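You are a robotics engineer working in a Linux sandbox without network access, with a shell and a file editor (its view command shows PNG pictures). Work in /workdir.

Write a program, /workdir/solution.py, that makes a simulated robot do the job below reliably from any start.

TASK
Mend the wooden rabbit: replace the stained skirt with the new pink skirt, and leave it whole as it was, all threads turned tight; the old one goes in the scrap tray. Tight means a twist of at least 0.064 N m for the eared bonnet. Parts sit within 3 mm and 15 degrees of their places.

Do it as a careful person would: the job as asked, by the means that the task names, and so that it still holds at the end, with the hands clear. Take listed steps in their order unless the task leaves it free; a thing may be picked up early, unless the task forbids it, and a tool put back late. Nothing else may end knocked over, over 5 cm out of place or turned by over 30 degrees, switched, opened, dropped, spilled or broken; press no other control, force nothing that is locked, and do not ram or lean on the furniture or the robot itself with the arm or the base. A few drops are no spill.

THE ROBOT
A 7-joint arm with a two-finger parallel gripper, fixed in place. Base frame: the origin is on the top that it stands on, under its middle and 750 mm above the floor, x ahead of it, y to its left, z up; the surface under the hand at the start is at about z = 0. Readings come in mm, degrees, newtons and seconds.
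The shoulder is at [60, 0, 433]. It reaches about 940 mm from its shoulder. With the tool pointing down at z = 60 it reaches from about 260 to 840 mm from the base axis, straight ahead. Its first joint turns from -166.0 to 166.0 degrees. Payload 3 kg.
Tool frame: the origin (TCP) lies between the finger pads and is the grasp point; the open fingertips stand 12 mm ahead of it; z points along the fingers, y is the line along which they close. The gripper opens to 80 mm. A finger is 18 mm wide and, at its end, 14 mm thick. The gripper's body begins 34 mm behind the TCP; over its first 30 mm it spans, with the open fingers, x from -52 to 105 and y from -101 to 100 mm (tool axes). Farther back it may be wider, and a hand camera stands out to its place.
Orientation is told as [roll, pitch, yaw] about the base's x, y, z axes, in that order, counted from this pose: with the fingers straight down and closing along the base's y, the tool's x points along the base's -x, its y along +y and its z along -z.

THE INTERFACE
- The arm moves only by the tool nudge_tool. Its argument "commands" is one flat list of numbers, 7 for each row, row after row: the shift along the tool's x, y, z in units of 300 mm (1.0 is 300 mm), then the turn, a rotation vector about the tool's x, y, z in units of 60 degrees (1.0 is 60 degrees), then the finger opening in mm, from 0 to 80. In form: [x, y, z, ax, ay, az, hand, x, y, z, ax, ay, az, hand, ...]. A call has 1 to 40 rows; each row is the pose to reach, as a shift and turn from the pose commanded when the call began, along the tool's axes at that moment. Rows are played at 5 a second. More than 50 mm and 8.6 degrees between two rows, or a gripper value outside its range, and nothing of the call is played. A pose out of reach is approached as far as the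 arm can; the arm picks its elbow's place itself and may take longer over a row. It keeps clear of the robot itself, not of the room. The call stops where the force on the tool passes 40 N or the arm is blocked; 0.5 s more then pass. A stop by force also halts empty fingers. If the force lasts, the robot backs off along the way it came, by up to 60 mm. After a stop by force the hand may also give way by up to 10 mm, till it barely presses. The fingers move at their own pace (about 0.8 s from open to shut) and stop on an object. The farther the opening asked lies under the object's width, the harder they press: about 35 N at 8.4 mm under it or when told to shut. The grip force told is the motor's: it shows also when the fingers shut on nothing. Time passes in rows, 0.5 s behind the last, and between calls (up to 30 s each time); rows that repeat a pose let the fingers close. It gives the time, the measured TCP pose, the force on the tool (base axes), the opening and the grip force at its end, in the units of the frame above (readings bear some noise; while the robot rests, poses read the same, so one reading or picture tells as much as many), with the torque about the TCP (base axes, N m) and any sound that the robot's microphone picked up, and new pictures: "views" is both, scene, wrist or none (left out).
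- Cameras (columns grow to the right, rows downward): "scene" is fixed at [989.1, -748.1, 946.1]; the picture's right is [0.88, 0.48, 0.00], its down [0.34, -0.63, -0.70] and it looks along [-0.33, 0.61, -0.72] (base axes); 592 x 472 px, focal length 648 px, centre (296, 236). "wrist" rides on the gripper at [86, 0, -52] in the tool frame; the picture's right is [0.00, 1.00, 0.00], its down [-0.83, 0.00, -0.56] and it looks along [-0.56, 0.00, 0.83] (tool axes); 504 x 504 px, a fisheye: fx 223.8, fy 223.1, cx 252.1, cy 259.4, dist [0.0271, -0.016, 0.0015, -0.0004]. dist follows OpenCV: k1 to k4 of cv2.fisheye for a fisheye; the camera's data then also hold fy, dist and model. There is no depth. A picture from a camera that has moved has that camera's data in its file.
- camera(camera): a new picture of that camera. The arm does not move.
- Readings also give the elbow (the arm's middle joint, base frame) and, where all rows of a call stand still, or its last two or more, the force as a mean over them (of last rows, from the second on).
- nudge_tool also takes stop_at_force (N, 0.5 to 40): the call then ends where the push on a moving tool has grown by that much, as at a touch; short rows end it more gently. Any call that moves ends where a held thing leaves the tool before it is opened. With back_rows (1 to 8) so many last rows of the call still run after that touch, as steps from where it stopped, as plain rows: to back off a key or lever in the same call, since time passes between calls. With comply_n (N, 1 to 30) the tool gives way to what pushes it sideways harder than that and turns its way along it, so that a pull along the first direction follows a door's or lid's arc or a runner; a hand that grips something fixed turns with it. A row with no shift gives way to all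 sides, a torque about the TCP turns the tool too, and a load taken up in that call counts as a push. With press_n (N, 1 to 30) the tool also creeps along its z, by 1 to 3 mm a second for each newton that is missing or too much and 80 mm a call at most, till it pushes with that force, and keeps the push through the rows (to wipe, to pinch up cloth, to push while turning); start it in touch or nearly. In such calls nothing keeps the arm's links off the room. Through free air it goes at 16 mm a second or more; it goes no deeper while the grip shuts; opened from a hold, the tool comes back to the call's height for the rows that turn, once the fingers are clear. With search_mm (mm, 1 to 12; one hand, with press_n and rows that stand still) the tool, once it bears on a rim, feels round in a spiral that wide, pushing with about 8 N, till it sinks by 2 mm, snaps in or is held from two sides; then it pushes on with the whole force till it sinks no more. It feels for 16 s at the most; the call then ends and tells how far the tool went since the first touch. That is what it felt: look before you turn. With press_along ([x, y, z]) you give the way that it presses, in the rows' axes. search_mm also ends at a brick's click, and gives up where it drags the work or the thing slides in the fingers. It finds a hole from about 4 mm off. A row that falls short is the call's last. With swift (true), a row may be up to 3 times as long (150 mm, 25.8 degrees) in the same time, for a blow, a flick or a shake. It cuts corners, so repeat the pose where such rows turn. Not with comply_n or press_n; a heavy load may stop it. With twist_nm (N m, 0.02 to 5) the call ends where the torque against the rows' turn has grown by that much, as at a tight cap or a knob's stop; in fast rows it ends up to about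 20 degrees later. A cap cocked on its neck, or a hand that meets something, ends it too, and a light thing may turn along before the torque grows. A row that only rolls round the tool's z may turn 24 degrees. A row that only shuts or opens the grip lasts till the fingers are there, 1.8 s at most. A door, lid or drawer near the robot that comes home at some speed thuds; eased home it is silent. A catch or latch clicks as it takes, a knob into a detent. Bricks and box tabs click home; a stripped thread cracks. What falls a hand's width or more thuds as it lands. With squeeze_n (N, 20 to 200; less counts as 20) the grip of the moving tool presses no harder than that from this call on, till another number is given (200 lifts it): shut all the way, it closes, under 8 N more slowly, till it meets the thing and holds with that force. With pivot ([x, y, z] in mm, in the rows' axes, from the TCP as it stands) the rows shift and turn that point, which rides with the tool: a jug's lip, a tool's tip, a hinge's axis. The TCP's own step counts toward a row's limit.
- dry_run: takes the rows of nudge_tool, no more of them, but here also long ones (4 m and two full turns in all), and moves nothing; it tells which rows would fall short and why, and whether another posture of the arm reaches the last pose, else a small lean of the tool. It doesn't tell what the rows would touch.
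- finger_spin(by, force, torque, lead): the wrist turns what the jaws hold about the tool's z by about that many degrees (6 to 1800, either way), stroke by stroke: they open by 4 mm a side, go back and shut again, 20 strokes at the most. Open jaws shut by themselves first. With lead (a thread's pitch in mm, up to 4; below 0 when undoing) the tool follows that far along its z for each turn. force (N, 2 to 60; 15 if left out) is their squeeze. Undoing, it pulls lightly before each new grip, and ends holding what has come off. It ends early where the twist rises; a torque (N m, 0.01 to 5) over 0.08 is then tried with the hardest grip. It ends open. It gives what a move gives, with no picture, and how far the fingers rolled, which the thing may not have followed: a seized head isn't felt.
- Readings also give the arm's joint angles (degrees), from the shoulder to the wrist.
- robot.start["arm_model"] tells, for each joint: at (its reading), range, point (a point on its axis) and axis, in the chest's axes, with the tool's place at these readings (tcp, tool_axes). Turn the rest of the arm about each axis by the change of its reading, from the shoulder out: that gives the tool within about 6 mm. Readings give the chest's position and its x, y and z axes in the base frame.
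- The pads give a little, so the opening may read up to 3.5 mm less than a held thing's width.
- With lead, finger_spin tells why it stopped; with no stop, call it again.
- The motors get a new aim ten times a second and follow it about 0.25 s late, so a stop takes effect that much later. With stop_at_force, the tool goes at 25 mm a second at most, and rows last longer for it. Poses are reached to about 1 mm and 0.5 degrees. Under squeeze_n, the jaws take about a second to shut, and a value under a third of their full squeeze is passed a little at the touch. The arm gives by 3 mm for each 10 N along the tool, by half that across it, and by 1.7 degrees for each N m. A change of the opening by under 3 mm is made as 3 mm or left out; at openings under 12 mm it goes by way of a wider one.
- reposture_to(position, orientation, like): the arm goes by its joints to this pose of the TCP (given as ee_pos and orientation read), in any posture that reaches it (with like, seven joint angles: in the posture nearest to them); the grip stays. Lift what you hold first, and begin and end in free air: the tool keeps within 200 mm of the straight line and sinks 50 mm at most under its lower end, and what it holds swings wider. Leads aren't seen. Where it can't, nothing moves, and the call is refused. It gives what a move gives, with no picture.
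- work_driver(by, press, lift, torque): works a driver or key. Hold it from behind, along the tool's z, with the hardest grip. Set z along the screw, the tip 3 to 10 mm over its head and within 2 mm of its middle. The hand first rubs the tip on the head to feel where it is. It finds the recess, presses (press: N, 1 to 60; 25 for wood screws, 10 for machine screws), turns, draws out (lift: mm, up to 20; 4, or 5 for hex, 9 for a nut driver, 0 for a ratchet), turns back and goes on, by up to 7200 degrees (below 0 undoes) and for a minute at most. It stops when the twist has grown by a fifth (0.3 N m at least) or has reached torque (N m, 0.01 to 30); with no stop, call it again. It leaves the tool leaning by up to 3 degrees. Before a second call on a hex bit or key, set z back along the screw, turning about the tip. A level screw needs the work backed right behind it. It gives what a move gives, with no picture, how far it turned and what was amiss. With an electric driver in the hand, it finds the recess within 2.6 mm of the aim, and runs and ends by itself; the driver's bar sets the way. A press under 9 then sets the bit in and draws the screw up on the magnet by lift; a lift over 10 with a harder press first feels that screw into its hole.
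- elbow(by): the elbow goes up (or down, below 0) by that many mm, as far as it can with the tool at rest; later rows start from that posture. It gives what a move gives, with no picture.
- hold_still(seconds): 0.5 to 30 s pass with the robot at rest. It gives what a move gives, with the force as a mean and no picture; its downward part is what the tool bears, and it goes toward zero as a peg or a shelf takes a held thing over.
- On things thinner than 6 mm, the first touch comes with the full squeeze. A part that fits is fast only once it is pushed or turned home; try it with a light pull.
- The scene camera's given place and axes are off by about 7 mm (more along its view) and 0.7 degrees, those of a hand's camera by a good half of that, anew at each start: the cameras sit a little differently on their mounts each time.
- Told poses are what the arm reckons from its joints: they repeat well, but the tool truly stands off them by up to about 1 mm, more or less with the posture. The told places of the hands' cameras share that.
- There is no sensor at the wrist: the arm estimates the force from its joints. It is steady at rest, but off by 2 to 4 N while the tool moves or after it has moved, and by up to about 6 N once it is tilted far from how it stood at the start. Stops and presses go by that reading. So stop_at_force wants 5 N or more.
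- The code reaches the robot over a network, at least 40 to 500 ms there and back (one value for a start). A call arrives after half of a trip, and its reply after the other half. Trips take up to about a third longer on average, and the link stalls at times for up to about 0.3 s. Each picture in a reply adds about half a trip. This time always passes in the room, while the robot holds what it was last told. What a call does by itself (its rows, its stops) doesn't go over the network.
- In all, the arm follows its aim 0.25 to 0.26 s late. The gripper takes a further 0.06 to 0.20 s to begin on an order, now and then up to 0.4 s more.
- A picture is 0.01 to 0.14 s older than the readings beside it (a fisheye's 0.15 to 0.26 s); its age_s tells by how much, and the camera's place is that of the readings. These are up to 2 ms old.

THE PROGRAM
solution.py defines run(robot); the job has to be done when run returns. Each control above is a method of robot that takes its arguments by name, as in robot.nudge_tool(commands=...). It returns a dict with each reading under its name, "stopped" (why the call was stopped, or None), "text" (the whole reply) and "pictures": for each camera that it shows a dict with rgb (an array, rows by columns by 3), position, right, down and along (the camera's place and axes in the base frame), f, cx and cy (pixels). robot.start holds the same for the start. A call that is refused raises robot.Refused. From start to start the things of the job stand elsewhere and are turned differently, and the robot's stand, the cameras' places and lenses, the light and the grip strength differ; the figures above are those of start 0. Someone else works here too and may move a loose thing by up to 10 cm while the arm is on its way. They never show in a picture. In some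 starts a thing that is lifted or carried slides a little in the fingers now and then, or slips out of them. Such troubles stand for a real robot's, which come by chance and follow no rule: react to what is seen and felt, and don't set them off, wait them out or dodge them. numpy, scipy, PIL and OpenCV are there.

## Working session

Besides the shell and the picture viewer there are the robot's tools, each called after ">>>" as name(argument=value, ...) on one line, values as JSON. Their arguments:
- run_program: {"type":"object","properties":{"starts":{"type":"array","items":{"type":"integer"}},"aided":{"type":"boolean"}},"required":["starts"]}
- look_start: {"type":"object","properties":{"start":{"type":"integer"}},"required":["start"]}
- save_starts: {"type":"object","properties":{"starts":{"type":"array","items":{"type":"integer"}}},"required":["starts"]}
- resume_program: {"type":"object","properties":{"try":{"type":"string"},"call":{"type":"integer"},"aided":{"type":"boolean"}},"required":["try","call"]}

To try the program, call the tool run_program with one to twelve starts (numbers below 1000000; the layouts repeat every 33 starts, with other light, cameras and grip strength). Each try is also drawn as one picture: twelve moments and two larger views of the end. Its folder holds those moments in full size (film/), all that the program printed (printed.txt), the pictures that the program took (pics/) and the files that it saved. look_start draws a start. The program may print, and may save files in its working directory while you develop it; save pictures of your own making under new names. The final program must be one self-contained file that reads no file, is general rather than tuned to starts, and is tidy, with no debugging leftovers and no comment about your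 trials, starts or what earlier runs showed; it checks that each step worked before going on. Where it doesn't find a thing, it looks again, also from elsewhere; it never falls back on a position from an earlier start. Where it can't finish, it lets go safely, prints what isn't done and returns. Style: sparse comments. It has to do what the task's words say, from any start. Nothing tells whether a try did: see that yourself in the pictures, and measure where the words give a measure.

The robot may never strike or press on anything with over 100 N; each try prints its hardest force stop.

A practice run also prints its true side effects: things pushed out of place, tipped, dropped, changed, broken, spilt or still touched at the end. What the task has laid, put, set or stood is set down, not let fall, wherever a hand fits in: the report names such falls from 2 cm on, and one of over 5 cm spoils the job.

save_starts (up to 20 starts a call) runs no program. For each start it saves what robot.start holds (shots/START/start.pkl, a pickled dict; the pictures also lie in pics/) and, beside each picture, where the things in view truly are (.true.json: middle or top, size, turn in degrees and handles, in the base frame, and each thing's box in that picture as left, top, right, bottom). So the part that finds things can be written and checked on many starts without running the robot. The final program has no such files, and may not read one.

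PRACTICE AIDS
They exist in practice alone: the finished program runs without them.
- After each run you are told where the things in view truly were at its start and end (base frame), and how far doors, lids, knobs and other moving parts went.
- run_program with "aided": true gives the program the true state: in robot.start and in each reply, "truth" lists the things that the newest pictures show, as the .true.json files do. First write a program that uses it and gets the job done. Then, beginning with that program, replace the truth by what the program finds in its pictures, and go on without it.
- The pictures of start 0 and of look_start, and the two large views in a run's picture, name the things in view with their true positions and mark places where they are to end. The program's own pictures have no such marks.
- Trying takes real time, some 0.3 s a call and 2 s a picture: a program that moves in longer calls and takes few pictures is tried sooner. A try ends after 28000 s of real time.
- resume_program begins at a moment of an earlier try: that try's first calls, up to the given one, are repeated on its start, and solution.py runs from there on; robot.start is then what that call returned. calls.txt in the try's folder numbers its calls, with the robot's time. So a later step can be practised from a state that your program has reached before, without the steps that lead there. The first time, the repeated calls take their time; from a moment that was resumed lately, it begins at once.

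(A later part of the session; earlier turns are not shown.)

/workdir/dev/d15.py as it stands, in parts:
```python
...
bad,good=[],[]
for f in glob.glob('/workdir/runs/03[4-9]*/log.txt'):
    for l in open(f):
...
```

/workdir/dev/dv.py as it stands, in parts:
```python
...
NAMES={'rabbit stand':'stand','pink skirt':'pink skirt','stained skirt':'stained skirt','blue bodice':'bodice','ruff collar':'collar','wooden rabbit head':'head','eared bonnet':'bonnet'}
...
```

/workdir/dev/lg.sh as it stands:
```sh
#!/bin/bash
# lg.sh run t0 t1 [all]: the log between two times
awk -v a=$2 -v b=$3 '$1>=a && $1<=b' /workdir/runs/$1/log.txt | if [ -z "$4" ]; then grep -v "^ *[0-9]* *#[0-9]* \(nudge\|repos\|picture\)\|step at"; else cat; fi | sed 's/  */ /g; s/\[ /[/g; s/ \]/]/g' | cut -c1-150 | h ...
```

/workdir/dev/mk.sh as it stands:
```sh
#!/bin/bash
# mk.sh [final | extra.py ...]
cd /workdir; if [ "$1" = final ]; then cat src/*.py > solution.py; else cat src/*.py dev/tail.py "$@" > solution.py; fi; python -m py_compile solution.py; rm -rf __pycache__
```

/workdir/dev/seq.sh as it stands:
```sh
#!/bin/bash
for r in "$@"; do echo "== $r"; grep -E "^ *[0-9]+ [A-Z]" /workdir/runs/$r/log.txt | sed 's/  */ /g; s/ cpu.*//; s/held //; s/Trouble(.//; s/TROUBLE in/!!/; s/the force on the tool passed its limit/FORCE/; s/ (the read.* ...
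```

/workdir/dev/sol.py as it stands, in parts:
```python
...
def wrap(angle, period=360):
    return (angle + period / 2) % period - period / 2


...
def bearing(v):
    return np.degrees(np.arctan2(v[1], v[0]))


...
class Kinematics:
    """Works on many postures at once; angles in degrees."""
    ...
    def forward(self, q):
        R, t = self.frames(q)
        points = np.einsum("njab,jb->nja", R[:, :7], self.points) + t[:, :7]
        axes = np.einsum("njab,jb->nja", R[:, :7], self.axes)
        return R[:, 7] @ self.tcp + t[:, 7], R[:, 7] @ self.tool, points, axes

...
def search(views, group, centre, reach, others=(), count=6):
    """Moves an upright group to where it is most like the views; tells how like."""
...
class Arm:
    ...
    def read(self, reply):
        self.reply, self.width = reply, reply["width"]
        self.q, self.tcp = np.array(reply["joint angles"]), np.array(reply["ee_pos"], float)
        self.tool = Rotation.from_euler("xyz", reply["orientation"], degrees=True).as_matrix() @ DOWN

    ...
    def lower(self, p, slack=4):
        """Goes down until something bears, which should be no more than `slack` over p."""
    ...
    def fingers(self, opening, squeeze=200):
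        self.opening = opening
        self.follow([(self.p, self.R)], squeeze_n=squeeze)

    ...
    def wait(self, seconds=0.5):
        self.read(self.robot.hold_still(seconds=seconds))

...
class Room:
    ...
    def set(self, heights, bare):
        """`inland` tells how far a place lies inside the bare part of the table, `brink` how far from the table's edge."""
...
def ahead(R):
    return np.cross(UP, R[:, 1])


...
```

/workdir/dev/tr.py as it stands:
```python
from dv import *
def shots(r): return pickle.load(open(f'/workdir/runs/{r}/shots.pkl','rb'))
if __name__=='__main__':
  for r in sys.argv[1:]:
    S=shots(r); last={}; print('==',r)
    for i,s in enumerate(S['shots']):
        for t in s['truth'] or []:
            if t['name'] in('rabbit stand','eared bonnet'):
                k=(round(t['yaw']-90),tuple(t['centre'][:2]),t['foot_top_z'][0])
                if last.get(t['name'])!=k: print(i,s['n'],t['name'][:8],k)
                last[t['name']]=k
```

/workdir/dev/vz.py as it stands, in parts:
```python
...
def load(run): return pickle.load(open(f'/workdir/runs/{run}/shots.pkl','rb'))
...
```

>>> run_program(starts=[114,129,99,100,101,102,103,104,105,108], aided=true)

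```text
start 114: the program ran to its end; ended at 665 s after 319 calls; force stops 0; side effects: none; picture: runs/042_start114/film.png
truly, at the start (base frame, mm): rabbit stand middle [269.0, 188.0, 86.0], turned 52.0 degrees; pink skirt middle [146.0, 225.0, 25.0], turned -22.0 degrees; blue bodice middle [272.0, 186.0, 91.0], turned 52.0 degrees; ruff collar middle [269.0, 188.0, 115.0], turned 52.0 degrees; wooden rabbit head middle [272.0, 185.0, 140.0], turned 52.0 degrees; eared bonnet middle [269.0, 188.0, 194.0], turned 52.0 degrees; stained skirt middle [269.0, 188.0, 47.0], turned 52.0 degrees; scrap tray top [343.0, 329.0, 4.0], turned 45.0 degrees
truly, at the end (base frame, mm): rabbit stand middle [269.0, 187.0, 86.0], turned 53.0 degrees; pink skirt middle [48.0, 237.0, 25.0], turned -28.0 degrees; blue bodice middle [212.0, 83.0, 19.0], turned -55.0 degrees; ruff collar middle [465.0, 327.0, 5.0], turned -67.0 degrees; wooden rabbit head middle [322.0, 479.0, 20.0], turned -110.0 degrees; eared bonnet middle [436.0, 387.0, 33.0], turned 50.0 degrees; stained skirt middle [322.0, 335.0, 29.0], turned 148.0 degrees; scrap tray top [343.0, 329.0, 4.0], turned 45.0 degrees; scrap tray middle [343.0, 329.0, 11.0], turned 45.0 degrees; ball of yarn middle [198.0, 513.0, 55.0], turned 54.0 degrees; ball of yarn middle [105.0, 392.0, 49.0], turned -128.0 degrees; ball of yarn middle [104.0, 486.0, 104.0], turned -115.0 degrees; wicker basket middle [113.0, 481.0, 43.0], turned -127.0 degrees; ball of yarn middle [16.0, 459.0, 53.0], turned 65.0 degrees
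truly, parts that move: doll ear turns from -60 (shut) to 60 (open) degrees: 0.1 at the start, 0.1 to 0.1 on the way, 0.1 at the end; doll ear turns from -60 (shut) to 60 (open) degrees: 0.1 at the start, 0.1 to 0.1 on the way, 0.1 at the end; doll ear turns from -60 (shut) to 60 (open) degrees: 0.1 at the start, 0.1 to 0.1 on the way, 0.1 at the end; far doll arm turns from -40 (shut) to 170 (open) degrees: 0 at the start, 0 to 0 on the way, 0 at the end
Setback: the pink skirt is not where it was.
Setback: the arm finds no clear way.
Setback: the arm finds no clear way.
Setback: the arm finds no clear way.
Setback: the arm finds no clear way.
Setback: the arm finds no clear way.
Setback: the arm finds no clear way.
Giving up: too much went wrong.
Not done: the pink skirt is not on the rabbit; the bodice is not on the rabbit; the collar is not on the rabbit; the head is not on the rabbit; the bonnet is not on the rabbit; the bonnet is not tight.

start 129: the program ran to its end; ended at 1467 s after 719 calls; force stops 0; side effects: none; picture: runs/042_start129/film.png
truly, at the start (base frame, mm): rabbit stand middle [298.0, -76.0, 86.0], turned -10.0 degrees; pink skirt middle [271.0, 37.0, 25.0], turned -109.0 degrees; blue bodice middle [297.0, -80.0, 91.0], turned -10.0 degrees; ruff collar middle [298.0, -76.0, 115.0], turned -10.0 degrees; wooden rabbit head middle [297.0, -80.0, 140.0], turned -10.0 degrees; eared bonnet middle [298.0, -76.0, 194.0], turned -10.0 degrees; stained skirt middle [298.0, -76.0, 47.0], turned -10.0 degrees; scrap tray top [525.0, -10.0, 4.0], turned 0.0 degrees; scrap tray middle [525.0, -10.0, 11.0], turned 0.0 degrees; ball of yarn middle [467.0, 270.0, 104.0], turned -160.0 degrees; ball of yarn middle [401.0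, 202.0, 49.0], turned -173.0 degrees; ball of yarn middle [553.0, 223.0, 55.0], turned 9.0 degrees; wicker basket middle [470.0, 260.0, 43.0], turned -172.0 degrees
truly, at the end (base frame, mm): rabbit stand middle [300.0, -78.0, 86.0], turned -16.0 degrees; pink skirt middle [300.0, -77.0, 47.0], turned 43.0 degrees; blue bodice middle [300.0, -81.0, 91.0], turned -17.0 degrees; ruff collar middle [300.0, -78.0, 115.0], turned 167.0 degrees; wooden rabbit head middle [299.0, -82.0, 140.0], turned -16.0 degrees; eared bonnet middle [300.0, -78.0, 194.0], turned -18.0 degrees; stained skirt middle [535.0, -26.0, 29.0], turned -65.0 degrees; scrap tray top [525.0, -10.0, 4.0], turned 0.0 degrees; scrap tray middle [525.0, -10.0, 11.0], turned 0.0 degrees
truly, parts that move: doll ear turns from -60 (shut) to 60 (open) degrees: 0.1 at the start, 0.1 to 0.1 on the way, 0.1 at the end; doll ear turns from -60 (shut) to 60 (open) degrees: 0.1 at the start, 0.1 to 0.1 on the way, 0.1 at the end; doll ear turns from -60 (shut) to 60 (open) degrees: 0.1 at the start, 0.1 to 0.1 on the way, 0.1 at the end; far doll arm turns from -40 (shut) to 170 (open) degrees: 0 at the start, 0 to 0 on the way, 0 at the end; near doll arm turns from -40 (shut) to 170 (open) degrees: 0 at the start, 0 to 0 on the way, 0 at the end
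Setback: the pink skirt is not where it was.
Setback: the collar is not where it was.

start 99: the program ran to its end; ended at 1130 s after 544 calls; force stops 0; side effects: none; picture: runs/042_start99/film.png
truly, at the start (base frame, mm): rabbit stand middle [641.0, -31.0, 86.0], turned 39.0 degrees; pink skirt middle [700.0, -213.0, 25.0], turned 13.0 degrees; blue bodice middle [644.0, -34.0, 91.0], turned 39.0 degrees; ruff collar middle [641.0, -31.0, 115.0], turned 39.0 degrees; wooden rabbit head middle [644.0, -34.0, 140.0], turned 39.0 degrees; eared bonnet middle [641.0, -31.0, 194.0], turned 39.0 degrees; stained skirt middle [641.0, -31.0, 47.0], turned 39.0 degrees; scrap tray top [660.0, 125.0, 4.0], turned 90.0 degrees; ball of yarn middle [379.0, 67.0, 104.0], turned -70.0 degrees; ball of yarn middle [427.0, 153.0, 55.0], turned 99.0 degrees; ball of yarn middle [320.0, 137.0, 48.0], turned -94.0 degrees; wicker basket middle [390.0, 70.0, 43.0], turned -82.0 degrees; doll ear middle [269.0, -163.0, 224.0], turned to 0.1 degrees (shut -60.0, open 60.0); ball of yarn middle [337.0, -14.0, 53.0], turned 110.0 degrees; ball of yarn middle [448.0, 1.0, 49.0], turned -83.0 degrees; doll ear middle [195.0, -161.0, 224.0], turned to 0.1 degrees (shut -60.0, open 60.0)
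truly, at the end (base frame, mm): rabbit stand middle [644.0, -34.0, 86.0], turned 24.0 degrees; pink skirt middle [644.0, -35.0, 47.0], turned 96.0 degrees; blue bodice middle [646.0, -38.0, 91.0], turned 22.0 degrees; ruff collar middle [644.0, -34.0, 115.0], turned 22.0 degrees; wooden rabbit head middle [646.0, -37.0, 140.0], turned 23.0 degrees; eared bonnet middle [644.0, -34.0, 194.0], turned 25.0 degrees; stained skirt middle [641.0, 111.0, 29.0], turned -6.0 degrees; scrap tray top [660.0, 125.0, 4.0], turned 90.0 degrees; ball of yarn middle [379.0, 67.0, 104.0], turned -70.0 degrees; ball of yarn middle [427.0, 153.0, 55.0], turned 99.0 degrees; ball of yarn middle [448.0, 1.0, 49.0], turned -83.0 degrees; scrap tray middle [660.0, 125.0, 11.0], turned 90.0 degrees; wicker basket middle [390.0, 70.0, 43.0], turned -82.0 degrees; ball of yarn middle [337.0, -14.0, 53.0], turned 110.0 degrees; ball of yarn middle [320.0, 137.0, 48.0], turned -94.0 degrees; doll ear middle [269.0, -163.0, 224.0], turned to 0.1 degrees (shut -60.0, open 60.0)
truly, parts that move: doll ear turns from -60 (shut) to 60 (open) degrees: 0.1 at the start, 0.1 to 0.1 on the way, 0.1 at the end; doll ear turns from -60 (shut) to 60 (open) degrees: 0.1 at the start, 0.1 to 0.1 on the way, 0.1 at the end; far doll arm turns from -40 (shut) to 170 (open) degrees: 0 at the start, 0 to 0 on the way, 0 at the end; doll ear turns from -60 (shut) to 60 (open) degrees: 0.1 at the start, 0.1 to 0.1 on the way, 0.1 at the end; doll leg turns from -12 (shut) to 85 (open) degrees: -0.1 at the start, -0.1 to -0.1 on the way, -0.1 at the end

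start 100: the program ran to its end; ended at 741 s after 374 calls; force stops 0; side effects: none; picture: runs/042_start100/film.png
truly, at the start (base frame, mm): rabbit stand middle [719.0, -58.0, 86.0], turned 89.0 degrees; pink skirt middle [619.0, -234.0, 25.0], turned 96.0 degrees; blue bodice middle [722.0, -58.0, 91.0], turned 89.0 degrees; ruff collar middle [719.0, -58.0, 115.0], turned 89.0 degrees; wooden rabbit head middle [722.0, -58.0, 140.0], turned 89.0 degrees; eared bonnet middle [719.0, -58.0, 194.0], turned 89.0 degrees; stained skirt middle [719.0, -58.0, 47.0], turned 89.0 degrees; scrap tray top [660.0, 125.0, 4.0], turned 90.0 degrees; doll ear middle [269.0, -163.0, 224.0], turned to 0.1 degrees (shut -60.0, open 60.0); doll ear middle [195.0, -161.0, 224.0], turned to 0.1 degrees (shut -60.0, open 60.0); far doll arm middle [297.0, -209.0, 67.0], turned to 0.0 degrees (shut -40.0, open 170.0); ball of yarn middle [379.0, 67.0, 104.0], turned -70.0 degrees; felt rabbit doll middle [230.0, -211.0, 106.0], turned -90.0 degrees; ball of yarn middle [448.0, 1.0, 49.0], turned -83.0 degrees; ball of yarn middle [337.0, -14.0, 53.0], turned 110.0 degrees; doll skirt middle [227.0, -235.0, 50.0], its own corners [[177.0, -216.0, 6.0], [168.0, -348.0, 36.0], [268.0, -344.0, 33.0], [278.0, -169.0, 11.0]], 49% lying open
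truly, at the end (base frame, mm): rabbit stand middle [719.0, -58.0, 86.0], turned 90.0 degrees; pink skirt middle [619.0, -234.0, 25.0], turned 96.0 degrees; blue bodice middle [576.0, -764.0, 21.0], turned -12.0 degrees; ruff collar middle [667.0, -404.0, 5.0], turned -70.0 degrees; wooden rabbit head middle [518.0, -198.0, 20.0], turned 29.0 degrees; eared bonnet middle [726.0, -185.0, 33.0], turned 70.0 degrees; stained skirt middle [718.0, -58.0, 47.0], turned 90.0 degrees; scrap tray top [660.0, 125.0, 4.0], turned 90.0 degrees; doll ear middle [269.0, -163.0, 224.0], turned to 0.1 degrees (shut -60.0, open 60.0); pink ribbon roll middle [351.0, -336.0, 19.0], turned -90.0 degrees; framed magnet board middle [405.0, -571.0, 64.0], turned -90.0 degrees; lace roll middle [335.0, -299.0, 18.0], turned -90.0 degrees; pincushion middle [339.0, -466.0, 17.0], turned -90.0 degrees; far doll arm middle [297.0, -209.0, 67.0], turned to 0.0 degrees (shut -40.0, open 170.0); grey ribbon roll middle [310.0, -285.0, 20.0], turned -90.0 degrees; doll ear middle [195.0, -161.0, 224.0], turned to 0.1 degrees (shut -60.0, open 60.0)
truly, parts that move: doll ear turns from -60 (shut) to 60 (open) degrees: 0.1 at the start, 0.1 to 0.1 on the way, 0.1 at the end; doll ear turns from -60 (shut) to 60 (open) degrees: 0.1 at the start, 0.1 to 0.1 on the way, 0.1 at the end; far doll arm turns from -40 (shut) to 170 (open) degrees: 0 at the start, 0 to 0 on the way, 0 at the end; doll ear turns from -60 (shut) to 60 (open) degrees: 0.1 at the start, 0.1 to 0.1 on the way, 0.1 at the end; doll leg turns from -12 (shut) to 85 (open) degrees: -0.1 at the start, -0.1 to -0.1 on the way, -0.1 at the end
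Setback: the part slipped in the fingers.
Setback: the bodice is not in sight.
Setback: the bodice is not in sight.
Setback: the bodice is not in sight.
Setback: the bodice is not in sight.
Setback: the bodice is not in sight.
Setback: the bodice is not in sight.
Giving up: too much went wrong.
Not done: the pink skirt is not on the rabbit; the bodice is not on the rabbit; the collar is not on the rabbit; the head is not on the rabbit; the bonnet is not on the rabbit; the stained skirt is not in the tray; the bonnet is not tight.

start 101: the program ran to its end; ended at 1238 s after 580 calls; force stops 0; side effects: none; picture: runs/042_start101/film.png
truly, at the start (base frame, mm): rabbit stand middle [666.0, -167.0, 86.0], turned 70.0 degrees; pink skirt middle [732.0, -22.0, 25.0], turned 62.0 degrees; blue bodice middle [670.0, -168.0, 91.0], turned 70.0 degrees; ruff collar middle [666.0, -167.0, 115.0], turned 70.0 degrees; wooden rabbit head middle [670.0, -168.0, 140.0], turned 70.0 degrees; eared bonnet middle [666.0, -167.0, 194.0], turned 70.0 degrees; stained skirt middle [666.0, -167.0, 47.0], turned 70.0 degrees; scrap tray top [660.0, 125.0, 4.0], turned 90.0 degrees; doll ear middle [269.0, -163.0, 224.0], turned to 0.1 degrees (shut -60.0, open 60.0); doll ear middle [195.0, -161.0, 224.0], turned to 0.1 degrees (shut -60.0, open 60.0); felt rabbit doll middle [230.0, -211.0, 106.0], turned -90.0 degrees; far doll arm middle [297.0, -209.0, 67.0], turned to 0.0 degrees (shut -40.0, open 170.0); pink ribbon roll middle [351.0, -336.0, 19.0], turned -90.0 degrees; doll skirt middle [227.0, -235.0, 50.0], its own corners [[177.0, -216.0, 6.0], [168.0, -348.0, 36.0], [268.0, -344.0, 33.0], [278.0, -169.0, 11.0]], 49% lying open; lace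 roll middle [335.0, -299.0, 18.0], turned -90.0 degrees; grey ribbon roll middle [310.0, -285.0, 20.0], turned -90.0 degrees
truly, at the end (base frame, mm): rabbit stand middle [666.0, -166.0, 86.0], turned 72.0 degrees; pink skirt middle [732.0, -22.0, 25.0], turned 62.0 degrees; blue bodice middle [636.0, 109.0, 24.0], turned 42.0 degrees; ruff collar middle [496.0, -325.0, 5.0], turned 144.0 degrees; wooden rabbit head middle [654.0, -367.0, 20.0], turned -60.0 degrees; eared bonnet middle [616.0, -486.0, 33.0], turned -40.0 degrees; stained skirt middle [450.0, -227.0, 25.0], turned 52.0 degrees; scrap tray top [660.0, 125.0, 4.0], turned 90.0 degrees; doll ear middle [269.0, -163.0, 224.0], turned to 0.1 degrees (shut -60.0, open 60.0); far doll arm middle [297.0, -209.0, 67.0], turned to 0.0 degrees (shut -40.0, open 170.0); lace roll middle [335.0, -299.0, 18.0], turned -90.0 degrees; pink ribbon roll middle [351.0, -336.0, 19.0], turned -90.0 degrees; grey ribbon roll middle [310.0, -285.0, 20.0], turned -90.0 degrees; felt rabbit doll middle [230.0, -211.0, 106.0], turned -90.0 degrees; doll ear middle [195.0, -161.0, 224.0], turned to 0.1 degrees (shut -60.0, open 60.0); doll skirt middle [227.0, -235.0, 50.0], its own corners [[177.0, -216.0, 6.0], [168.0, -348.0, 36.0], [268.0, -344.0, 33.0], [278.0, -169.0, 11.0]], 49% lying open
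truly, parts that move: doll ear turns from -60 (shut) to 60 (open) degrees: 0.1 at the start, 0.1 to 0.1 on the way, 0.1 at the end; doll ear turns from -60 (shut) to 60 (open) degrees: 0.1 at the start, 0.1 to 0.1 on the way, 0.1 at the end; far doll arm turns from -40 (shut) to 170 (open) degrees: 0 at the start, 0 to 0 on the way, 0 at the end; doll ear turns from -60 (shut) to 60 (open) degrees: 0.1 at the start, 0.1 to 0.1 on the way, 0.1 at the end; doll leg turns from -12 (shut) to 85 (open) degrees: -0.1 at the start, -0.1 to -0.1 on the way, -0.1 at the end
Setback: the part slipped in the fingers.
Setback: the arm finds no clear way.
Setback: the part slipped in the fingers.
Setback: the arm finds no clear way.
Setback: the arm finds no clear way.
Setback: the arm finds no clear way.
Setback: the arm finds no clear way.
Setback: the arm finds no clear way.
Setback: the arm finds no clear way.
Giving up: too much went wrong.
Not done: the pink skirt is not on the rabbit; the bodice is not on the rabbit; the collar is not on the rabbit; the head is not on the rabbit; the bonnet is not on the rabbit; the stained skirt is not in the tray; the bonnet is not tight.

start 102: the program ran to its end; ended at 1186 s after 559 calls; force stops 0; side effects: none; picture: runs/042_start102/film.png
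truly, at the start (base frame, mm): rabbit stand middle [633.0, -61.0, 86.0], turned 106.0 degrees; pink skirt middle [608.0, -181.0, 25.0], turned -51.0 degrees; blue bodice middle [637.0, -60.0, 91.0], turned 106.0 degrees; ruff collar middle [633.0, -61.0, 115.0], turned 106.0 degrees; wooden rabbit head middle [637.0, -60.0, 140.0], turned 106.0 degrees; eared bonnet middle [633.0, -61.0, 194.0], turned 106.0 degrees; stained skirt middle [633.0, -61.0, 47.0], turned 106.0 degrees; scrap tray top [660.0, 125.0, 4.0], turned 90.0 degrees; ball of yarn middle [379.0, 67.0, 104.0], turned -70.0 degrees; ball of yarn middle [427.0, 153.0, 55.0], turned 99.0 degrees; ball of yarn middle [448.0, 1.0, 49.0], turned -83.0 degrees; doll ear middle [269.0, -163.0, 224.0], turned to 0.1 degrees (shut -60.0, open 60.0); ball of yarn middle [337.0, -14.0, 53.0], turned 110.0 degrees; wicker basket middle [390.0, 70.0, 43.0], turned -82.0 degrees; ball of yarn middle [320.0, 137.0, 48.0], turned -94.0 degrees; doll ear middle [195.0, -161.0, 224.0], turned to 0.1 degrees (shut -60.0, open 60.0)
truly, at the end (base frame, mm): rabbit stand middle [631.0, -61.0, 86.0], turned 101.0 degrees; pink skirt middle [632.0, -61.0, 47.0], turned 78.0 degrees; blue bodice middle [636.0, -60.0, 91.0], turned 100.0 degrees; ruff collar middle [631.0, -61.0, 115.0], turned 108.0 degrees; wooden rabbit head middle [635.0, -60.0, 140.0], turned 103.0 degrees; eared bonnet middle [631.0, -61.0, 194.0], turned 102.0 degrees; stained skirt middle [643.0, 138.0, 29.0], turned -173.0 degrees; scrap tray top [660.0, 125.0, 4.0], turned 90.0 degrees; scrap tray middle [660.0, 125.0, 11.0], turned 90.0 degrees; ball of yarn middle [379.0, 67.0, 104.0], turned -70.0 degrees; ball of yarn middle [448.0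, 1.0, 49.0], turned -83.0 degrees; ball of yarn middle [427.0, 153.0, 55.0], turned 99.0 degrees; wicker basket middle [390.0, 70.0, 43.0], turned -82.0 degrees; ball of yarn middle [337.0, -14.0, 53.0], turned 110.0 degrees; ball of yarn middle [320.0, 137.0, 48.0], turned -94.0 degrees; doll ear middle [269.0, -163.0, 224.0], turned to 0.1 degrees (shut -60.0, open 60.0)
truly, parts that move: doll ear turns from -60 (shut) to 60 (open) degrees: 0.1 at the start, 0.1 to 0.1 on the way, 0.1 at the end; doll ear turns from -60 (shut) to 60 (open) degrees: 0.1 at the start, 0.1 to 0.1 on the way, 0.1 at the end; far doll arm turns from -40 (shut) to 170 (open) degrees: 0 at the start, 0 to 0 on the way, 0 at the end; doll ear turns from -60 (shut) to 60 (open) degrees: 0.1 at the start, 0.1 to 0.1 on the way, 0.1 at the end; doll leg turns from -12 (shut) to 85 (open) degrees: -0.1 at the start, -0.1 to -0.1 on the way, -0.1 at the end

start 103: the program ran to its end; ended at 993 s after 529 calls; force stops 0; side effects: none; picture: runs/042_start103/film.png
truly, at the start (base frame, mm): rabbit stand middle [617.0, -38.0, 86.0], turned 68.0 degrees; pink skirt middle [721.0, -221.0, 25.0], turned -18.0 degrees; blue bodice middle [621.0, -39.0, 91.0], turned 68.0 degrees; ruff collar middle [617.0, -38.0, 115.0], turned 68.0 degrees; wooden rabbit head middle [621.0, -39.0, 140.0], turned 68.0 degrees; eared bonnet middle [617.0, -38.0, 194.0], turned 68.0 degrees; stained skirt middle [617.0, -38.0, 47.0], turned 68.0 degrees; scrap tray top [660.0, 125.0, 4.0], turned 90.0 degrees; ball of yarn middle [427.0, 153.0, 55.0], turned 99.0 degrees; ball of yarn middle [379.0, 67.0, 104.0], turned -70.0 degrees; ball of yarn middle [320.0, 137.0, 48.0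], turned -94.0 degrees
truly, at the end (base frame, mm): rabbit stand middle [617.0, -42.0, 86.0], turned 55.0 degrees; pink skirt middle [617.0, -42.0, 47.0], turned 37.0 degrees; blue bodice middle [620.0, -44.0, 91.0], turned 54.0 degrees; ruff collar middle [618.0, -42.0, 115.0], turned 55.0 degrees; wooden rabbit head middle [620.0, -44.0, 140.0], turned 56.0 degrees; eared bonnet middle [617.0, -42.0, 194.0], turned 54.0 degrees; stained skirt middle [646.0, 134.0, 29.0], turned 155.0 degrees; scrap tray top [660.0, 125.0, 4.0], turned 90.0 degrees; doll ear middle [269.0, -163.0, 224.0], turned to 0.1 degrees (shut -60.0, open 60.0); ball of yarn middle [448.0, 1.0, 49.0], turned -83.0 degrees; ball of yarn middle [379.0, 67.0, 104.0], turned -70.0 degrees; doll ear middle [195.0, -161.0, 224.0], turned to 0.1 degrees (shut -60.0, open 60.0); far doll arm middle [297.0, -209.0, 67.0], turned to 0.0 degrees (shut -40.0, open 170.0); ball of yarn middle [337.0, -14.0, 53.0], turned 110.0 degrees; felt rabbit doll middle [230.0, -211.0, 106.0], turned -90.0 degrees; wicker basket middle [390.0, 70.0, 43.0], turned -82.0 degrees
truly, parts that move: doll ear turns from -60 (shut) to 60 (open) degrees: 0.1 at the start, 0.1 to 0.1 on the way, 0.1 at the end; doll ear turns from -60 (shut) to 60 (open) degrees: 0.1 at the start, 0.1 to 0.1 on the way, 0.1 at the end; doll ear turns from -60 (shut) to 60 (open) degrees: 0.1 at the start, 0.1 to 0.1 on the way, 0.1 at the end; far doll arm turns from -40 (shut) to 170 (open) degrees: 0 at the start, 0 to 0 on the way, 0 at the end; doll leg turns from -12 (shut) to 85 (open) degrees: -0.1 at the start, -0.1 to -0.1 on the way, -0.1 at the end; near doll arm turns from -40 (shut) to 170 (open) degrees: 0 at the start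, 0 to 0 on the way, 0 at the end

start 104: the program ran to its end; ended at 1234 s after 634 calls; force stops 0; side effects: none; picture: runs/042_start104/film.png
truly, at the start (base frame, mm): rabbit stand middle [697.0, -44.0, 86.0], turned 92.0 degrees; pink skirt middle [585.0, -176.0, 25.0], turned -127.0 degrees; blue bodice middle [700.0, -44.0, 91.0], turned 92.0 degrees; ruff collar middle [697.0, -44.0, 115.0], turned 92.0 degrees; wooden rabbit head middle [700.0, -44.0, 140.0], turned 92.0 degrees; eared bonnet middle [697.0, -44.0, 194.0], turned 92.0 degrees; stained skirt middle [697.0, -44.0, 47.0], turned 92.0 degrees; scrap tray top [660.0, 125.0, 4.0], turned 90.0 degrees; ball of yarn middle [427.0, 153.0, 55.0], turned 99.0 degrees; ball of yarn middle [379.0, 67.0, 104.0], turned -70.0 degrees; ball of yarn middle [320.0, 137.0, 48.0], turned -94.0 degrees; wicker basket middle [390.0, 70.0, 43.0], turned -82.0 degrees; ball of yarn middle [448.0, 1.0, 49.0], turned -83.0 degrees; scrap tray middle [660.0, 125.0, 11.0], turned 90.0 degrees; ball of yarn middle [337.0, -14.0, 53.0], turned 110.0 degrees
truly, at the end (base frame, mm): rabbit stand middle [699.0, -43.0, 86.0], turned 82.0 degrees; pink skirt middle [699.0, -44.0, 47.0], turned 18.0 degrees; blue bodice middle [703.0, -44.0, 91.0], turned 82.0 degrees; ruff collar middle [699.0, -43.0, 115.0], turned 80.0 degrees; wooden rabbit head middle [703.0, -44.0, 140.0], turned 81.0 degrees; eared bonnet middle [699.0, -43.0, 194.0], turned 81.0 degrees; stained skirt middle [648.0, 134.0, 29.0], turned 112.0 degrees; scrap tray top [660.0, 125.0, 4.0], turned 90.0 degrees; scrap tray middle [660.0, 125.0, 11.0], turned 90.0 degrees; ball of yarn middle [448.0, 1.0, 49.0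], turned -83.0 degrees; ball of yarn middle [379.0, 67.0, 104.0], turned -70.0 degrees; ball of yarn middle [427.0, 153.0, 55.0], turned 99.0 degrees; wicker basket middle [390.0, 70.0, 43.0], turned -82.0 degrees
truly, parts that move: doll ear turns from -60 (shut) to 60 (open) degrees: 0.1 at the start, 0.1 to 0.1 on the way, 0.1 at the end; doll ear turns from -60 (shut) to 60 (open) degrees: 0.1 at the start, 0.1 to 0.1 on the way, 0.1 at the end; doll ear turns from -60 (shut) to 60 (open) degrees: 0.1 at the start, 0.1 to 0.1 on the way, 0.1 at the end; far doll arm turns from -40 (shut) to 170 (open) degrees: 0 at the start, 0 to 0 on the way, 0 at the end; doll leg turns from -12 (shut) to 85 (open) degrees: -0.1 at the start, -0.1 to -0.1 on the way, -0.1 at the end
Setback: the part slipped in the fingers.

start 105: the program ran to its end; ended at 977 s after 531 calls; force stops 0; side effects: none; picture: runs/042_start105/film.png
truly, at the start (base frame, mm): rabbit stand middle [627.0, -31.0, 86.0], turned 82.0 degrees; pink skirt middle [664.0, -219.0, 25.0], turned -88.0 degrees; blue bodice middle [631.0, -32.0, 91.0], turned 82.0 degrees; ruff collar middle [627.0, -31.0, 115.0], turned 82.0 degrees; wooden rabbit head middle [631.0, -32.0, 140.0], turned 82.0 degrees; eared bonnet middle [627.0, -31.0, 194.0], turned 82.0 degrees; stained skirt middle [627.0, -31.0, 47.0], turned 82.0 degrees; scrap tray top [660.0, 125.0, 4.0], turned 90.0 degrees; ball of yarn middle [427.0, 153.0, 55.0], turned 99.0 degrees; ball of yarn middle [320.0, 137.0, 48.0], turned -94.0 degrees; ball of yarn middle [379.0, 67.0, 104.0], turned -70.0 degrees; wicker basket middle [390.0, 70.0, 43.0], turned -82.0 degrees
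truly, at the end (base frame, mm): rabbit stand middle [625.0, -31.0, 86.0], turned 71.0 degrees; pink skirt middle [625.0, -30.0, 47.0], turned 58.0 degrees; blue bodice middle [628.0, -32.0, 91.0], turned 69.0 degrees; ruff collar middle [626.0, -31.0, 115.0], turned 67.0 degrees; wooden rabbit head middle [629.0, -32.0, 140.0], turned 71.0 degrees; eared bonnet middle [625.0, -31.0, 194.0], turned 73.0 degrees; stained skirt middle [651.0, 130.0, 29.0], turned -176.0 degrees; scrap tray top [660.0, 125.0, 4.0], turned 90.0 degrees; ball of yarn middle [379.0, 67.0, 104.0], turned -70.0 degrees; ball of yarn middle [448.0, 1.0, 49.0], turned -83.0 degrees; doll ear middle [269.0, -163.0, 224.0], turned to 0.1 degrees (shut -60.0, open 60.0); scrap tray middle [660.0, 125.0, 11.0], turned 90.0 degrees; ball of yarn middle [427.0, 153.0, 55.0], turned 99.0 degrees; ball of yarn middle [337.0, -14.0, 53.0], turned 110.0 degrees; wicker basket middle [390.0, 70.0, 43.0], turned -82.0 degrees
truly, parts that move: doll ear turns from -60 (shut) to 60 (open) degrees: 0.1 at the start, 0.1 to 0.1 on the way, 0.1 at the end; doll ear turns from -60 (shut) to 60 (open) degrees: 0.1 at the start, 0.1 to 0.1 on the way, 0.1 at the end; doll ear turns from -60 (shut) to 60 (open) degrees: 0.1 at the start, 0.1 to 0.1 on the way, 0.1 at the end; far doll arm turns from -40 (shut) to 170 (open) degrees: 0 at the start, 0 to 0 on the way, 0 at the end; doll leg turns from -12 (shut) to 85 (open) degrees: -0.1 at the start, -0.1 to -0.1 on the way, -0.1 at the end

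start 108: the program ran to its end; ended at 1178 s after 527 calls; force stops 0; side effects: none; picture: runs/042_start108/film.png
truly, at the start (base frame, mm): rabbit stand middle [679.0, -62.0, 86.0], turned 149.0 degrees; pink skirt middle [682.0, -215.0, 25.0], turned 62.0 degrees; blue bodice middle [681.0, -59.0, 91.0], turned 149.0 degrees; ruff collar middle [679.0, -62.0, 115.0], turned 149.0 degrees; wooden rabbit head middle [681.0, -59.0, 140.0], turned 149.0 degrees; eared bonnet middle [679.0, -62.0, 194.0], turned 149.0 degrees; stained skirt middle [679.0, -62.0, 47.0], turned 149.0 degrees; scrap tray top [660.0, 125.0, 4.0], turned 90.0 degrees; doll ear middle [269.0, -163.0, 224.0], turned to 0.1 degrees (shut -60.0, open 60.0); doll ear middle [195.0, -161.0, 224.0], turned to 0.1 degrees (shut -60.0, open 60.0); far doll arm middle [297.0, -209.0, 67.0], turned to 0.0 degrees (shut -40.0, open 170.0); felt rabbit doll middle [230.0, -211.0, 106.0], turned -90.0 degrees; pink ribbon roll middle [351.0, -336.0, 19.0], turned -90.0 degrees; lace roll middle [335.0, -299.0, 18.0], turned -90.0 degrees; grey ribbon roll middle [310.0, -285.0, 20.0], turned -90.0 degrees; doll skirt middle [227.0, -235.0, 50.0], its own corners [[177.0, -216.0, 6.0], [168.0, -348.0, 36.0], [268.0, -344.0, 33.0], [278.0, -169.0, 11.0]], 49% lying open
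truly, at the end (base frame, mm): rabbit stand middle [679.0, -61.0, 86.0], turned 144.0 degrees; pink skirt middle [680.0, -61.0, 47.0], turned 111.0 degrees; blue bodice middle [681.0, -58.0, 91.0], turned 144.0 degrees; ruff collar middle [679.0, -61.0, 115.0], turned 145.0 degrees; wooden rabbit head middle [682.0, -58.0, 140.0], turned 144.0 degrees; eared bonnet middle [679.0, -61.0, 194.0], turned 143.0 degrees; stained skirt middle [646.0, 137.0, 29.0], turned -149.0 degrees; scrap tray top [660.0, 125.0, 4.0], turned 90.0 degrees; ball of yarn middle [448.0, 1.0, 49.0], turned -83.0 degrees; scrap tray middle [660.0, 125.0, 11.0], turned 90.0 degrees; ball of yarn middle [379.0, 67.0, 104.0], turned -70.0 degrees; ball of yarn middle [427.0, 153.0, 55.0], turned 99.0 degrees
truly, parts that move: doll ear turns from -60 (shut) to 60 (open) degrees: 0.1 at the start, 0.1 to 0.1 on the way, 0.1 at the end; doll ear turns from -60 (shut) to 60 (open) degrees: 0.1 at the start, 0.1 to 0.1 on the way, 0.1 at the end; far doll arm turns from -40 (shut) to 170 (open) degrees: 0 at the start, 0 to 0 on the way, 0 at the end; doll ear turns from -60 (shut) to 60 (open) degrees: 0.1 at the start, 0.1 to 0.1 on the way, 0.1 at the end; doll leg turns from -12 (shut) to 85 (open) degrees: -0.1 at the start, -0.1 to -0.1 on the way, -0.1 at the end
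```

```bash
cd /workdir; N=900 dev/seq.sh 042_start114 042_start100 042_start101; N=22 dev/lg.sh 042_start100 440 520 all | cut -c1-140
```

```text
== 042_start114
 0 SURVEY; 64 DRAG pink; 84 !! drag the pink is not where it was'); 94 FIND pink; 133 DRAG pink; 133 !! drag the arm finds no clear way'); 147 DRAG pink; 147 !! drag the arm finds no clear way'); 154 DRAG pink; 154 !! drag the arm finds no clear way'); 160 TAKE_OFF bonnet; 266 PARK bonnet; 319 INSPECT; 338 TAKE_OFF head; 369 PARK head; 423 TAKE_OFF collar; 451 PARK collar; 492 TAKE_OFF bodice; 520 PARK bodice; 566 TAKE_OFF old; 601 SCRAP old; 636 FETCH pink; 636 DRAG pink; 636 !! drag the arm finds no clear way'); 636 !! fetch the arm finds no clear way'); 647 FETCH pink; 647 DRAG pink; 647 !! drag the arm finds no clear way'); 647 !! fetch the arm finds no clear way'); 653 FETCH pink; 653 DRAG pink; 653 !! drag the arm finds no clear way'); 653 !! fetch the arm finds no clear way'); 653 GIVE_UP; 665 END;

== 042_start100
 0 SURVEY; 70 TAKE_OFF bonnet; 177 PARK bonnet; 216 INSPECT; 237 TAKE_OFF head; 274 PARK head; 314 TAKE_OFF collar; 347 PARK collar; 399 TAKE_OFF bodice; 435 PARK bodice; 450 !! park Slip('the part slipped in the finge; 456 FIND bodice; 497 !! find the bodice is not in sight'); 503 FIND bodice; 542 !! find the bodice is not in sight'); 549 FIND bodice; 588 !! find the bodice is not in sight'); 595 FIND bodice; 633 !! find the bodice is not in sight'); 640 FIND bodice; 682 !! find the bodice is not in sight'); 689 FIND bodice; 729 !! find the bodice is not in sight'); 729 GIVE_UP; 741 END;

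== 042_start101
 0 SURVEY; 71 TAKE_OFF bonnet; 179 PARK bonnet; 234 INSPECT; 258 TAKE_OFF head; 291 PARK head; 342 TAKE_OFF collar; 372 PARK collar; 412 TAKE_OFF bodice; 447 PARK bodice; 475 !! park Slip('the part slipped in the finge; 482 FIND bodice; 540 TAKE_OFF old; 598 SCRAP old; 599 !! scrap the arm finds no clear way'); 602 PARK old; 611 !! park Slip('the part slipped in the finge; 618 FIND old; 654 FETCH old; 685 PARK old; 731 FIND old; 770 FETCH old; 800 SCRAP old; 801 !! scrap the arm finds no clear way'); 811 PARK old; 854 FETCH old; 879 SCRAP old; 880 !! scrap the arm finds no clear way'); 890 PARK old; 932 FETCH old; 957 SCRAP old; 958 !! scrap the arm finds no clear way'); 964 PARK old; 1004 FETCH old; 1032 SCRAP old; 1033 !! scrap the arm finds no clear way'); 1043 PARK old; 1086 FETCH old; 1114 SCRAP old; 1115 !! scrap the arm finds no clear way'); 1121 PARK old; 1160 FETCH old; 1185 SCR

 442 #198 nudge 12 [679.0, -120.8, 219.6] F [-1.5, -1.3, -1.2] Tz -0.03 w 49.3 [-2 28 -10 119 115 30 23] 
 444 #199 repos 0 [678.6, -120.5, 219.7] F [-1.7, -1.4, -1.5] Tz -0.01 w 49.3 [-2 28 -10 119 116 29 22] 
 447 #200 nudge 11 [685.2, -166.5, 209.8] F [-1.9, -2.0, -0.6] Tz -0.03 w 49.3 [-5 32 -15 114 94 37 13] 
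 448 #201 repos 0 [685.2, -166.5, 210.0] F [-1.9, -2.0, -0.6] Tz -0.03 w 49.3 [-5 32 -15 114 94 37 13] 
 450 #202 nudge 11 [671.5, -210.5, 193.1] F [-2.3, -1.8, -1.2] Tz -0.18 w 0.0 [-6 36 -19 110 75 44 5] stopped in row 11: the held thing left
 450 TROUBLE in park Slip('the part slipped in the fingers')
 450 step at call 202
 450 RECOVER held bodice cpu 61
 454 #204 nudge 1 [671.4, -210.5, 193.0] F [-2.1, -1.4, -1.3] Tz -0.16 w 66.1 [-6 36 -19 110 75 44 5] 
 456 #205 nudge 5 f9 [671.1, -210.1, 216.9] F [-1.4, -1.1, -0.5] Tz -0.09 w 66.1 [-5 33 -20 111 72 44 7] 
 456 step at call 205
 456 FIND bodice cpu 61
 458 #206 repos 0 [563.6, -263.8, 339.6] F [-0.8, -1.7, -0.5] Tz -0.01 w 66.1 [10 29 -52 104 44 85 32] 
 458 went way 18 of 550 cost -3.9 heading 90 dip 60 dq [0 0 0 0 0 0 0]
 459 #208 picture 34
 462 #209 repos 0 [579.0, -190.3, 295.4] F [1.3, 1.0, 1.0] Tz 0.03 w 66.1 [4 24 -24 107 1 73 -16] 
 464 #210 repos 0 [673.6, -64.5, 336.0] F [0.8, 0.3, 0.4] Tz -0.16 w 66.1 [1 20 2 109 -42 61 -64] 
 464 went way 356 of 550 cost -5.9 heading -90 dip 55 dq [0 0 0 0 0 0 0]
 466 #212 picture 35
 468 #213 repos 0 [652.7, -227.8, 376.4] F [-0.6, -1.7, 0.1] Tz 0.02 w 66.1 [-25 18 4 103 -1 60 -50] 
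 468 went way 180 of 550 cost -5.2 heading -150 dip 90 dq [0 0 0 0 0 0 0]
 470 #215 picture 36
```

```bash
cd /workdir/dev; cat > e4.py <<'E'
from tr import *
import glob,re
rows=[]
for d in sorted(glob.glob('/workdir/runs/0[2-9]*_start*')):
    try: L=open(d+'/log.txt').read().splitlines(); S=pickle.load(open(d+'/shots.pkl','rb'))['shots']
    except Exception: continue
    if any('HOOK' in l or 'throw' in l.lower() for l in L): continue
    for i,l in enumerate(L):
        if 'TROUBLE in' in l and 'Slip' in l:
            prev=[x for x in L[max(0,i-4):i] if '#' in x and ' F [' in x]
            if not prev: continue
            m=re.search(r'#(\d+) \w+ .*?\[([^\]]*)\] F',prev[-1]); n=int(m.group(1)); p=np.array(eval(m.group(2)))
            held=[re.search(r'RECOVER held (.*) cpu',x) for x in L[i:i+4]]; held=[h.group(1) for h in held if h]
            if not held: continue
            t=[t for s in S if s['n']>n for t in (s['truth'] or []) if NAMES.get(t['name'])==held[0]]
            st=l.split()[3]
            if t: c=np.array(t[0]['centre']); rows.append((d[-12:].lstrip('s/'),st,held[0],round(p[2]),round(np.linalg.norm((c-p)[:2])),round(c[2]),t[0]['tilt']))
            else: rows.append((d[-12:],st,held[0],round(p[2]),-1,0,0))
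seen=set()
for r in sorted(rows,key=lambda r:(r[2],r[3])):
    k=(r[0].split('_')[-1],r[1:])
    if k in seen: continue
    seen.add(k); print(r[0].replace('_start','s'),r[1][:5],r[2][:4],'z',r[3],'d',r[4],'z',r[5],'t',r[6],end=' | ')
E
python e4.py
```

```text
036s6 fetch bodi z 38 d 8 z 203 t 5 | 036s16 fetch bodi z 39 d 6 z 200 t 6 | 036s19 park bodi z 52 d 2 z 19 t 0 | 036s19 fetch bodi z 84 d 57 z 21 t 90 | 021s0 fetch bodi z 149 d 50 z 21 t 90 | 042s101 park bodi z 149 d 409 z 24 t 90 | 041s7 park bodi z 160 d 204 z 21 t 90 | 022s6 take_ bodi z 166 d 2 z 91 t 0 | 026s7 take_ bodi z 190 d 3 z 197 t 7 | 042s100 park bodi z 193 d 562 z 21 t 90 | 035s13 fetch bonn z 80 d 35 z 13 t 113 | 036s19 fetch coll z 144 d 14 z 5 t 0 | 039s27 park coll z 147 d 4 z 5 t 0 | 039s14 put_o coll z 149 d 13 z 5 t 0 | 036s1 park coll z 174 d 45 z 5 t 180 | 036s19 put_o coll z 204 d 6 z 5 t 0 | 022s3 put_o coll z 217 d 32 z 5 t 0 | 034s0 fetch head z 52 d 6 z 20 t 0 | 039s27 park head z 68 d 130 z 20 t 0 | 036s14 park head z 121 d 14 z 20 t 0 | 042s104 park head z 128 d 12 z 21 t 40 | 036s5 park head z 149 d 9 z 20 t 0 | 032s7 park head z 154 d 79 z 25 t 140 | 039s27 put_o head z 157 d 134 z 20 t 114 | 041s12 put_o head z 169 d 96 z 20 t 97 | 035s30 take_ head z 173 d 4 z 140 t 0 | 035s12 take_ head z 176 d 4 z 140 t 0 | 025s1 park head z 177 d 116 z 20 t 97 | 022s5 take_ head z 182 d 4 z 140 t 0 | 039s5 park head z 190 d 122 z 20 t 114 | 034s13 fetch pink z 57 d 653 z -726 t 107 | 035s0 fetch pink z 59 d 14 z 24 t 107 | 034s8 fetch pink z 62 d 0 z 25 t 0 | 034s15 fetch pink z 64 d 22 z 25 t 0 | 035s10 fetch pink z 65 d 8 z 25 t 0 | 035s10 fetch pink z 66 d 9 z 25 t 0 | 034s8 fetch pink z 67 d 20 z 25 t 0 | 035s15 fetch pink z 67 d 15 z 25 t 0 | 034s8 fetch pink z 69 d 54 z 25 t 0 | /035s10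 fetch pink z 69 d -1 z 0 t 0 | 035s10 fetch pink z 70 d 6 z 25 t 0 | 035s10 fetch pink z 70 d 8 z 25 t 0 | 039s27 fetch pink z 72 d 16 z 25 t 0 | 035s0 fetch pink z 79 d 46 z 24 t 107 | 029s7 put_o pink z 115 d 1 z 47 t 0 | 035s0 park pink z 126 d 116 z 24 t 107 | 039s5 fetch pink z 150 d 211 z 25 t 0 | s/025s1 park pink z 216 d -1 z 0 t 0 | 025s1 find pink z 231 d 177 z 25 t 0 | 025s1 find pink z 316 d 27 z 25 t 0 | 041s63 fetch stai z 67 d 13 z 29 t 0 | 041s63 fetch stai z 80 d 12 z 29 t 0 | 042s101 park stai z 150 d 21 z 24 t 107 | 036s1 take_ stai z 188 d 1 z 47 t 0 | 033s7 take_ stai z 210 d 0 z 47 t 0 | 034s12 scrap stai z 229 d 296 z -725 t 0 | 
```

```bash
cd /workdir/dev; cat > e5.py <<'E'
from tr import *
import glob,re
for d in sorted(glob.glob('/workdir/runs/0[2-9]*_start*')):
    try: L=open(d+'/log.txt').read().splitlines(); D=pickle.load(open(d+'/shots.pkl','rb')); S=D['shots']; kin=Kinematics(D['start'])
    except Exception: continue
    for i,l in enumerate(L):
        if 'TROUBLE in' in l and 'Slip' in l:
            prev=[x for x in L[max(0,i-4):i] if '#' in x and ' F [' in x]
            if not prev: continue
            m=re.search(r'#(\d+) \w+ .*?\[([^\]]*)\] F.* w \S+ \[([^\]]*)\]',prev[-1])
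            if not m: continue
            n=int(m.group(1)); p=np.array(eval(m.group(2))); q=np.array(m.group(3).split(),float)
            held=[re.search(r'RECOVER held (.*) cpu',x) for x in L[i:i+4]]; held=[h.group(1) for h in held if h]
            if not held: continue
            t=[t for s in S if s['n']>n for t in (s['truth'] or []) if NAMES.get(t['name'])==held[0]]
            R=kin.forward(q[None])[1][0]
            if t and np.linalg.norm((np.array(t[0]['centre'])-p)[:2])>45:
                v=np.array(t[0]['centre'])-p; print(d[14:],held[0][:5],'z',round(p[2]),'d',round(np.linalg.norm(v[:2])),'rel dir',round(wrap(bearing(v)-bearing(ahead(R)))),'dip',round(np.degrees(np.arctan2(-R[2,2],R[2,0]))),prev[-1].split('heard')[-1][-30:] if 'heard' in prev[-1] else '')
E
python e5.py
```

```text
021_start0 bodic z 149 d 50 rel dir 153 dip 40 
025_start1 head z 177 d 116 rel dir 89 dip 75 : thud
025_start1 pink  z 231 d 177 rel dir 176 dip 30 : thud
032_start7 head z 154 d 79 rel dir -72 dip 45 : thud
034_start12 stain z 229 d 296 rel dir 169 dip 19 : thud
034_start13 pink  z 57 d 653 rel dir 64 dip 33 
034_start8 pink  z 69 d 54 rel dir -179 dip 110 
035_start0 pink  z 79 d 46 rel dir -167 dip 117 
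035_start0 pink  z 126 d 116 rel dir -58 dip 109 
036_start1 colla z 174 d 45 rel dir -180 dip 69 : thud
036_start19 bodic z 84 d 57 rel dir 83 dip 40 
039_start27 head z 157 d 134 rel dir -95 dip 87 : thud
039_start27 head z 68 d 130 rel dir 58 dip 27 
039_start5 head z 190 d 122 rel dir -51 dip 90 : thud
039_start5 pink  z 150 d 211 rel dir 171 dip 33 
041_start12 head z 169 d 96 rel dir 32 dip 91 : thud
041_start7 bodic z 160 d 204 rel dir -179 dip 47 : thud
042_start100 bodic z 193 d 562 rel dir 172 dip 66 : thud
042_start101 bodic z 149 d 409 rel dir -106 dip 47 : thud
```

```bash
cd /workdir; grep -n "step at call\|PARK\|TROUBLE" runs/042_start100/log.txt | sed 's/  */ /g' | sed -n '/PARK held bodice/{x;p;x;p};h'; grep -n "step at call\|PARK\|TROUBLE" runs/042_start101/log.txt | sed 's/  */ /g' | sed -n '/PARK held bodice/{x;p;x;p};h';  grep -n "step at call\|PARK\|TROUBLE" runs/041_start7/log.txt | sed 's/  */ /g' | sed -n '/PARK held bodice/{x;p;x;p};h'; cat dev/r1.py; sed -n 55,84p dev/tail.py
```

```text
230: 435 step at call 195
231: 435 PARK held bodice cpu 58
231: 447 step at call 196
232: 447 PARK held bodice cpu 61
241: 493 step at call 206
242: 493 PARK held bodice cpu 48
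441: 876 step at call 373
442: 876 PARK held bodice cpu 89
_RESUME=('039_start15',84)
def _HOOK(j):
    if _S['t']>330 or j.stack[-1].name!='bonnet' or (j.held and j.held.name=='bonnet'): return False
    r=_search(views,group,*a,**k); _log('  search %.2f'%r,_err(group[0])); return r
def _wrap(cls,name):
    f=getattr(cls,name)
    def g(self,*a,**k):
        _log(name.upper(),*[x.name for x in a if isinstance(x,Thing)],'held' if self.held else '',self.held.name if self.held else '','cpu %.0f'%_time.process_time())
        try: return f(self,*a,**k)
        except Trouble as e: _log('TROUBLE in',name,repr(e)); raise
    setattr(cls,name,g)
for _n in ('survey','take_off','park','scrap','fetch','put_on','recover','drag','thread','find','tighten','turn_back','inspect','give_up'):
    if hasattr(Job,_n): _wrap(Job,_n)
_go=Scout.go
def _go2(self,ways):
    if not ways: _log('  no ways')
    w=_go(self,ways); _log('  went way %d of %d cost %.1f heading %.0f dip %.0f dq %s'%([x is w for x in ways].index(True),len(ways),w.cost,bearing(ahead(w.R[0])),np.degrees(np.arctan2(-w.R[0][2,2],w.R[0][2,0])),np.round(self.arm.q-w.q[0]).astype(int))); return w
Scout.go=_go2
_init=Job.__init__
def _init2(self,robot):
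    _S['job']=self
    if _RESUME:
        D=_pk.load(open('/workdir/runs/%s/shots.pkl'%_RESUME[0],'rb')); now=robot.start; robot.start=_S['start']=D['start']; robot.n=_RESUME[1]
    _init(self,robot)
    if _RESUME:
        self.arm.read(now if 'joint angles' in now else robot.r.hold_still(seconds=0.5)); _unpack(self,D,_RESUME[1])
Job.__init__=_init2
_run=run
def run(robot):
    _note(robot.start)
    try: _run(_Robot(robot))
    finally:
        j=_S['job']; _pk.dump(dict(shots=[{k:([(t.name,t.p,t.R) for t in v] if k in('stack','loose') else (v and (v.name,v.p,v.R)) if k=='held' else (v and (v.p,v.R)) if k=='grip' else v) for k,v in s.items()} for s in _SHOTS],room=(j.room.grid,j.room.heights,j.room.inland>0),start=_S.get('start',robot.start),states=_STATES),open('shots.pkl','wb'))
```

```bash
cd /workdir; cat > dev/r1.py <<'E'
_RESUME=('042_start100',195)
_ONCE=[]
def _HOOK(j):
    if not _ONCE:
        _ONCE.append(1); j.arm.fingers(0,squeeze=20); print('width',j.arm.width,j.arm.reply['finger_force']); return None
    j.arm.wait(3); r=j.robot.camera(camera='scene'); print('tcp',j.arm.tcp,[(t['centre'],t['tilt']) for t in r['truth'] if 'bodice' in t['name']]); return False
E
dev/mk.sh dev/r1.py
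```

```text
(no output)
```

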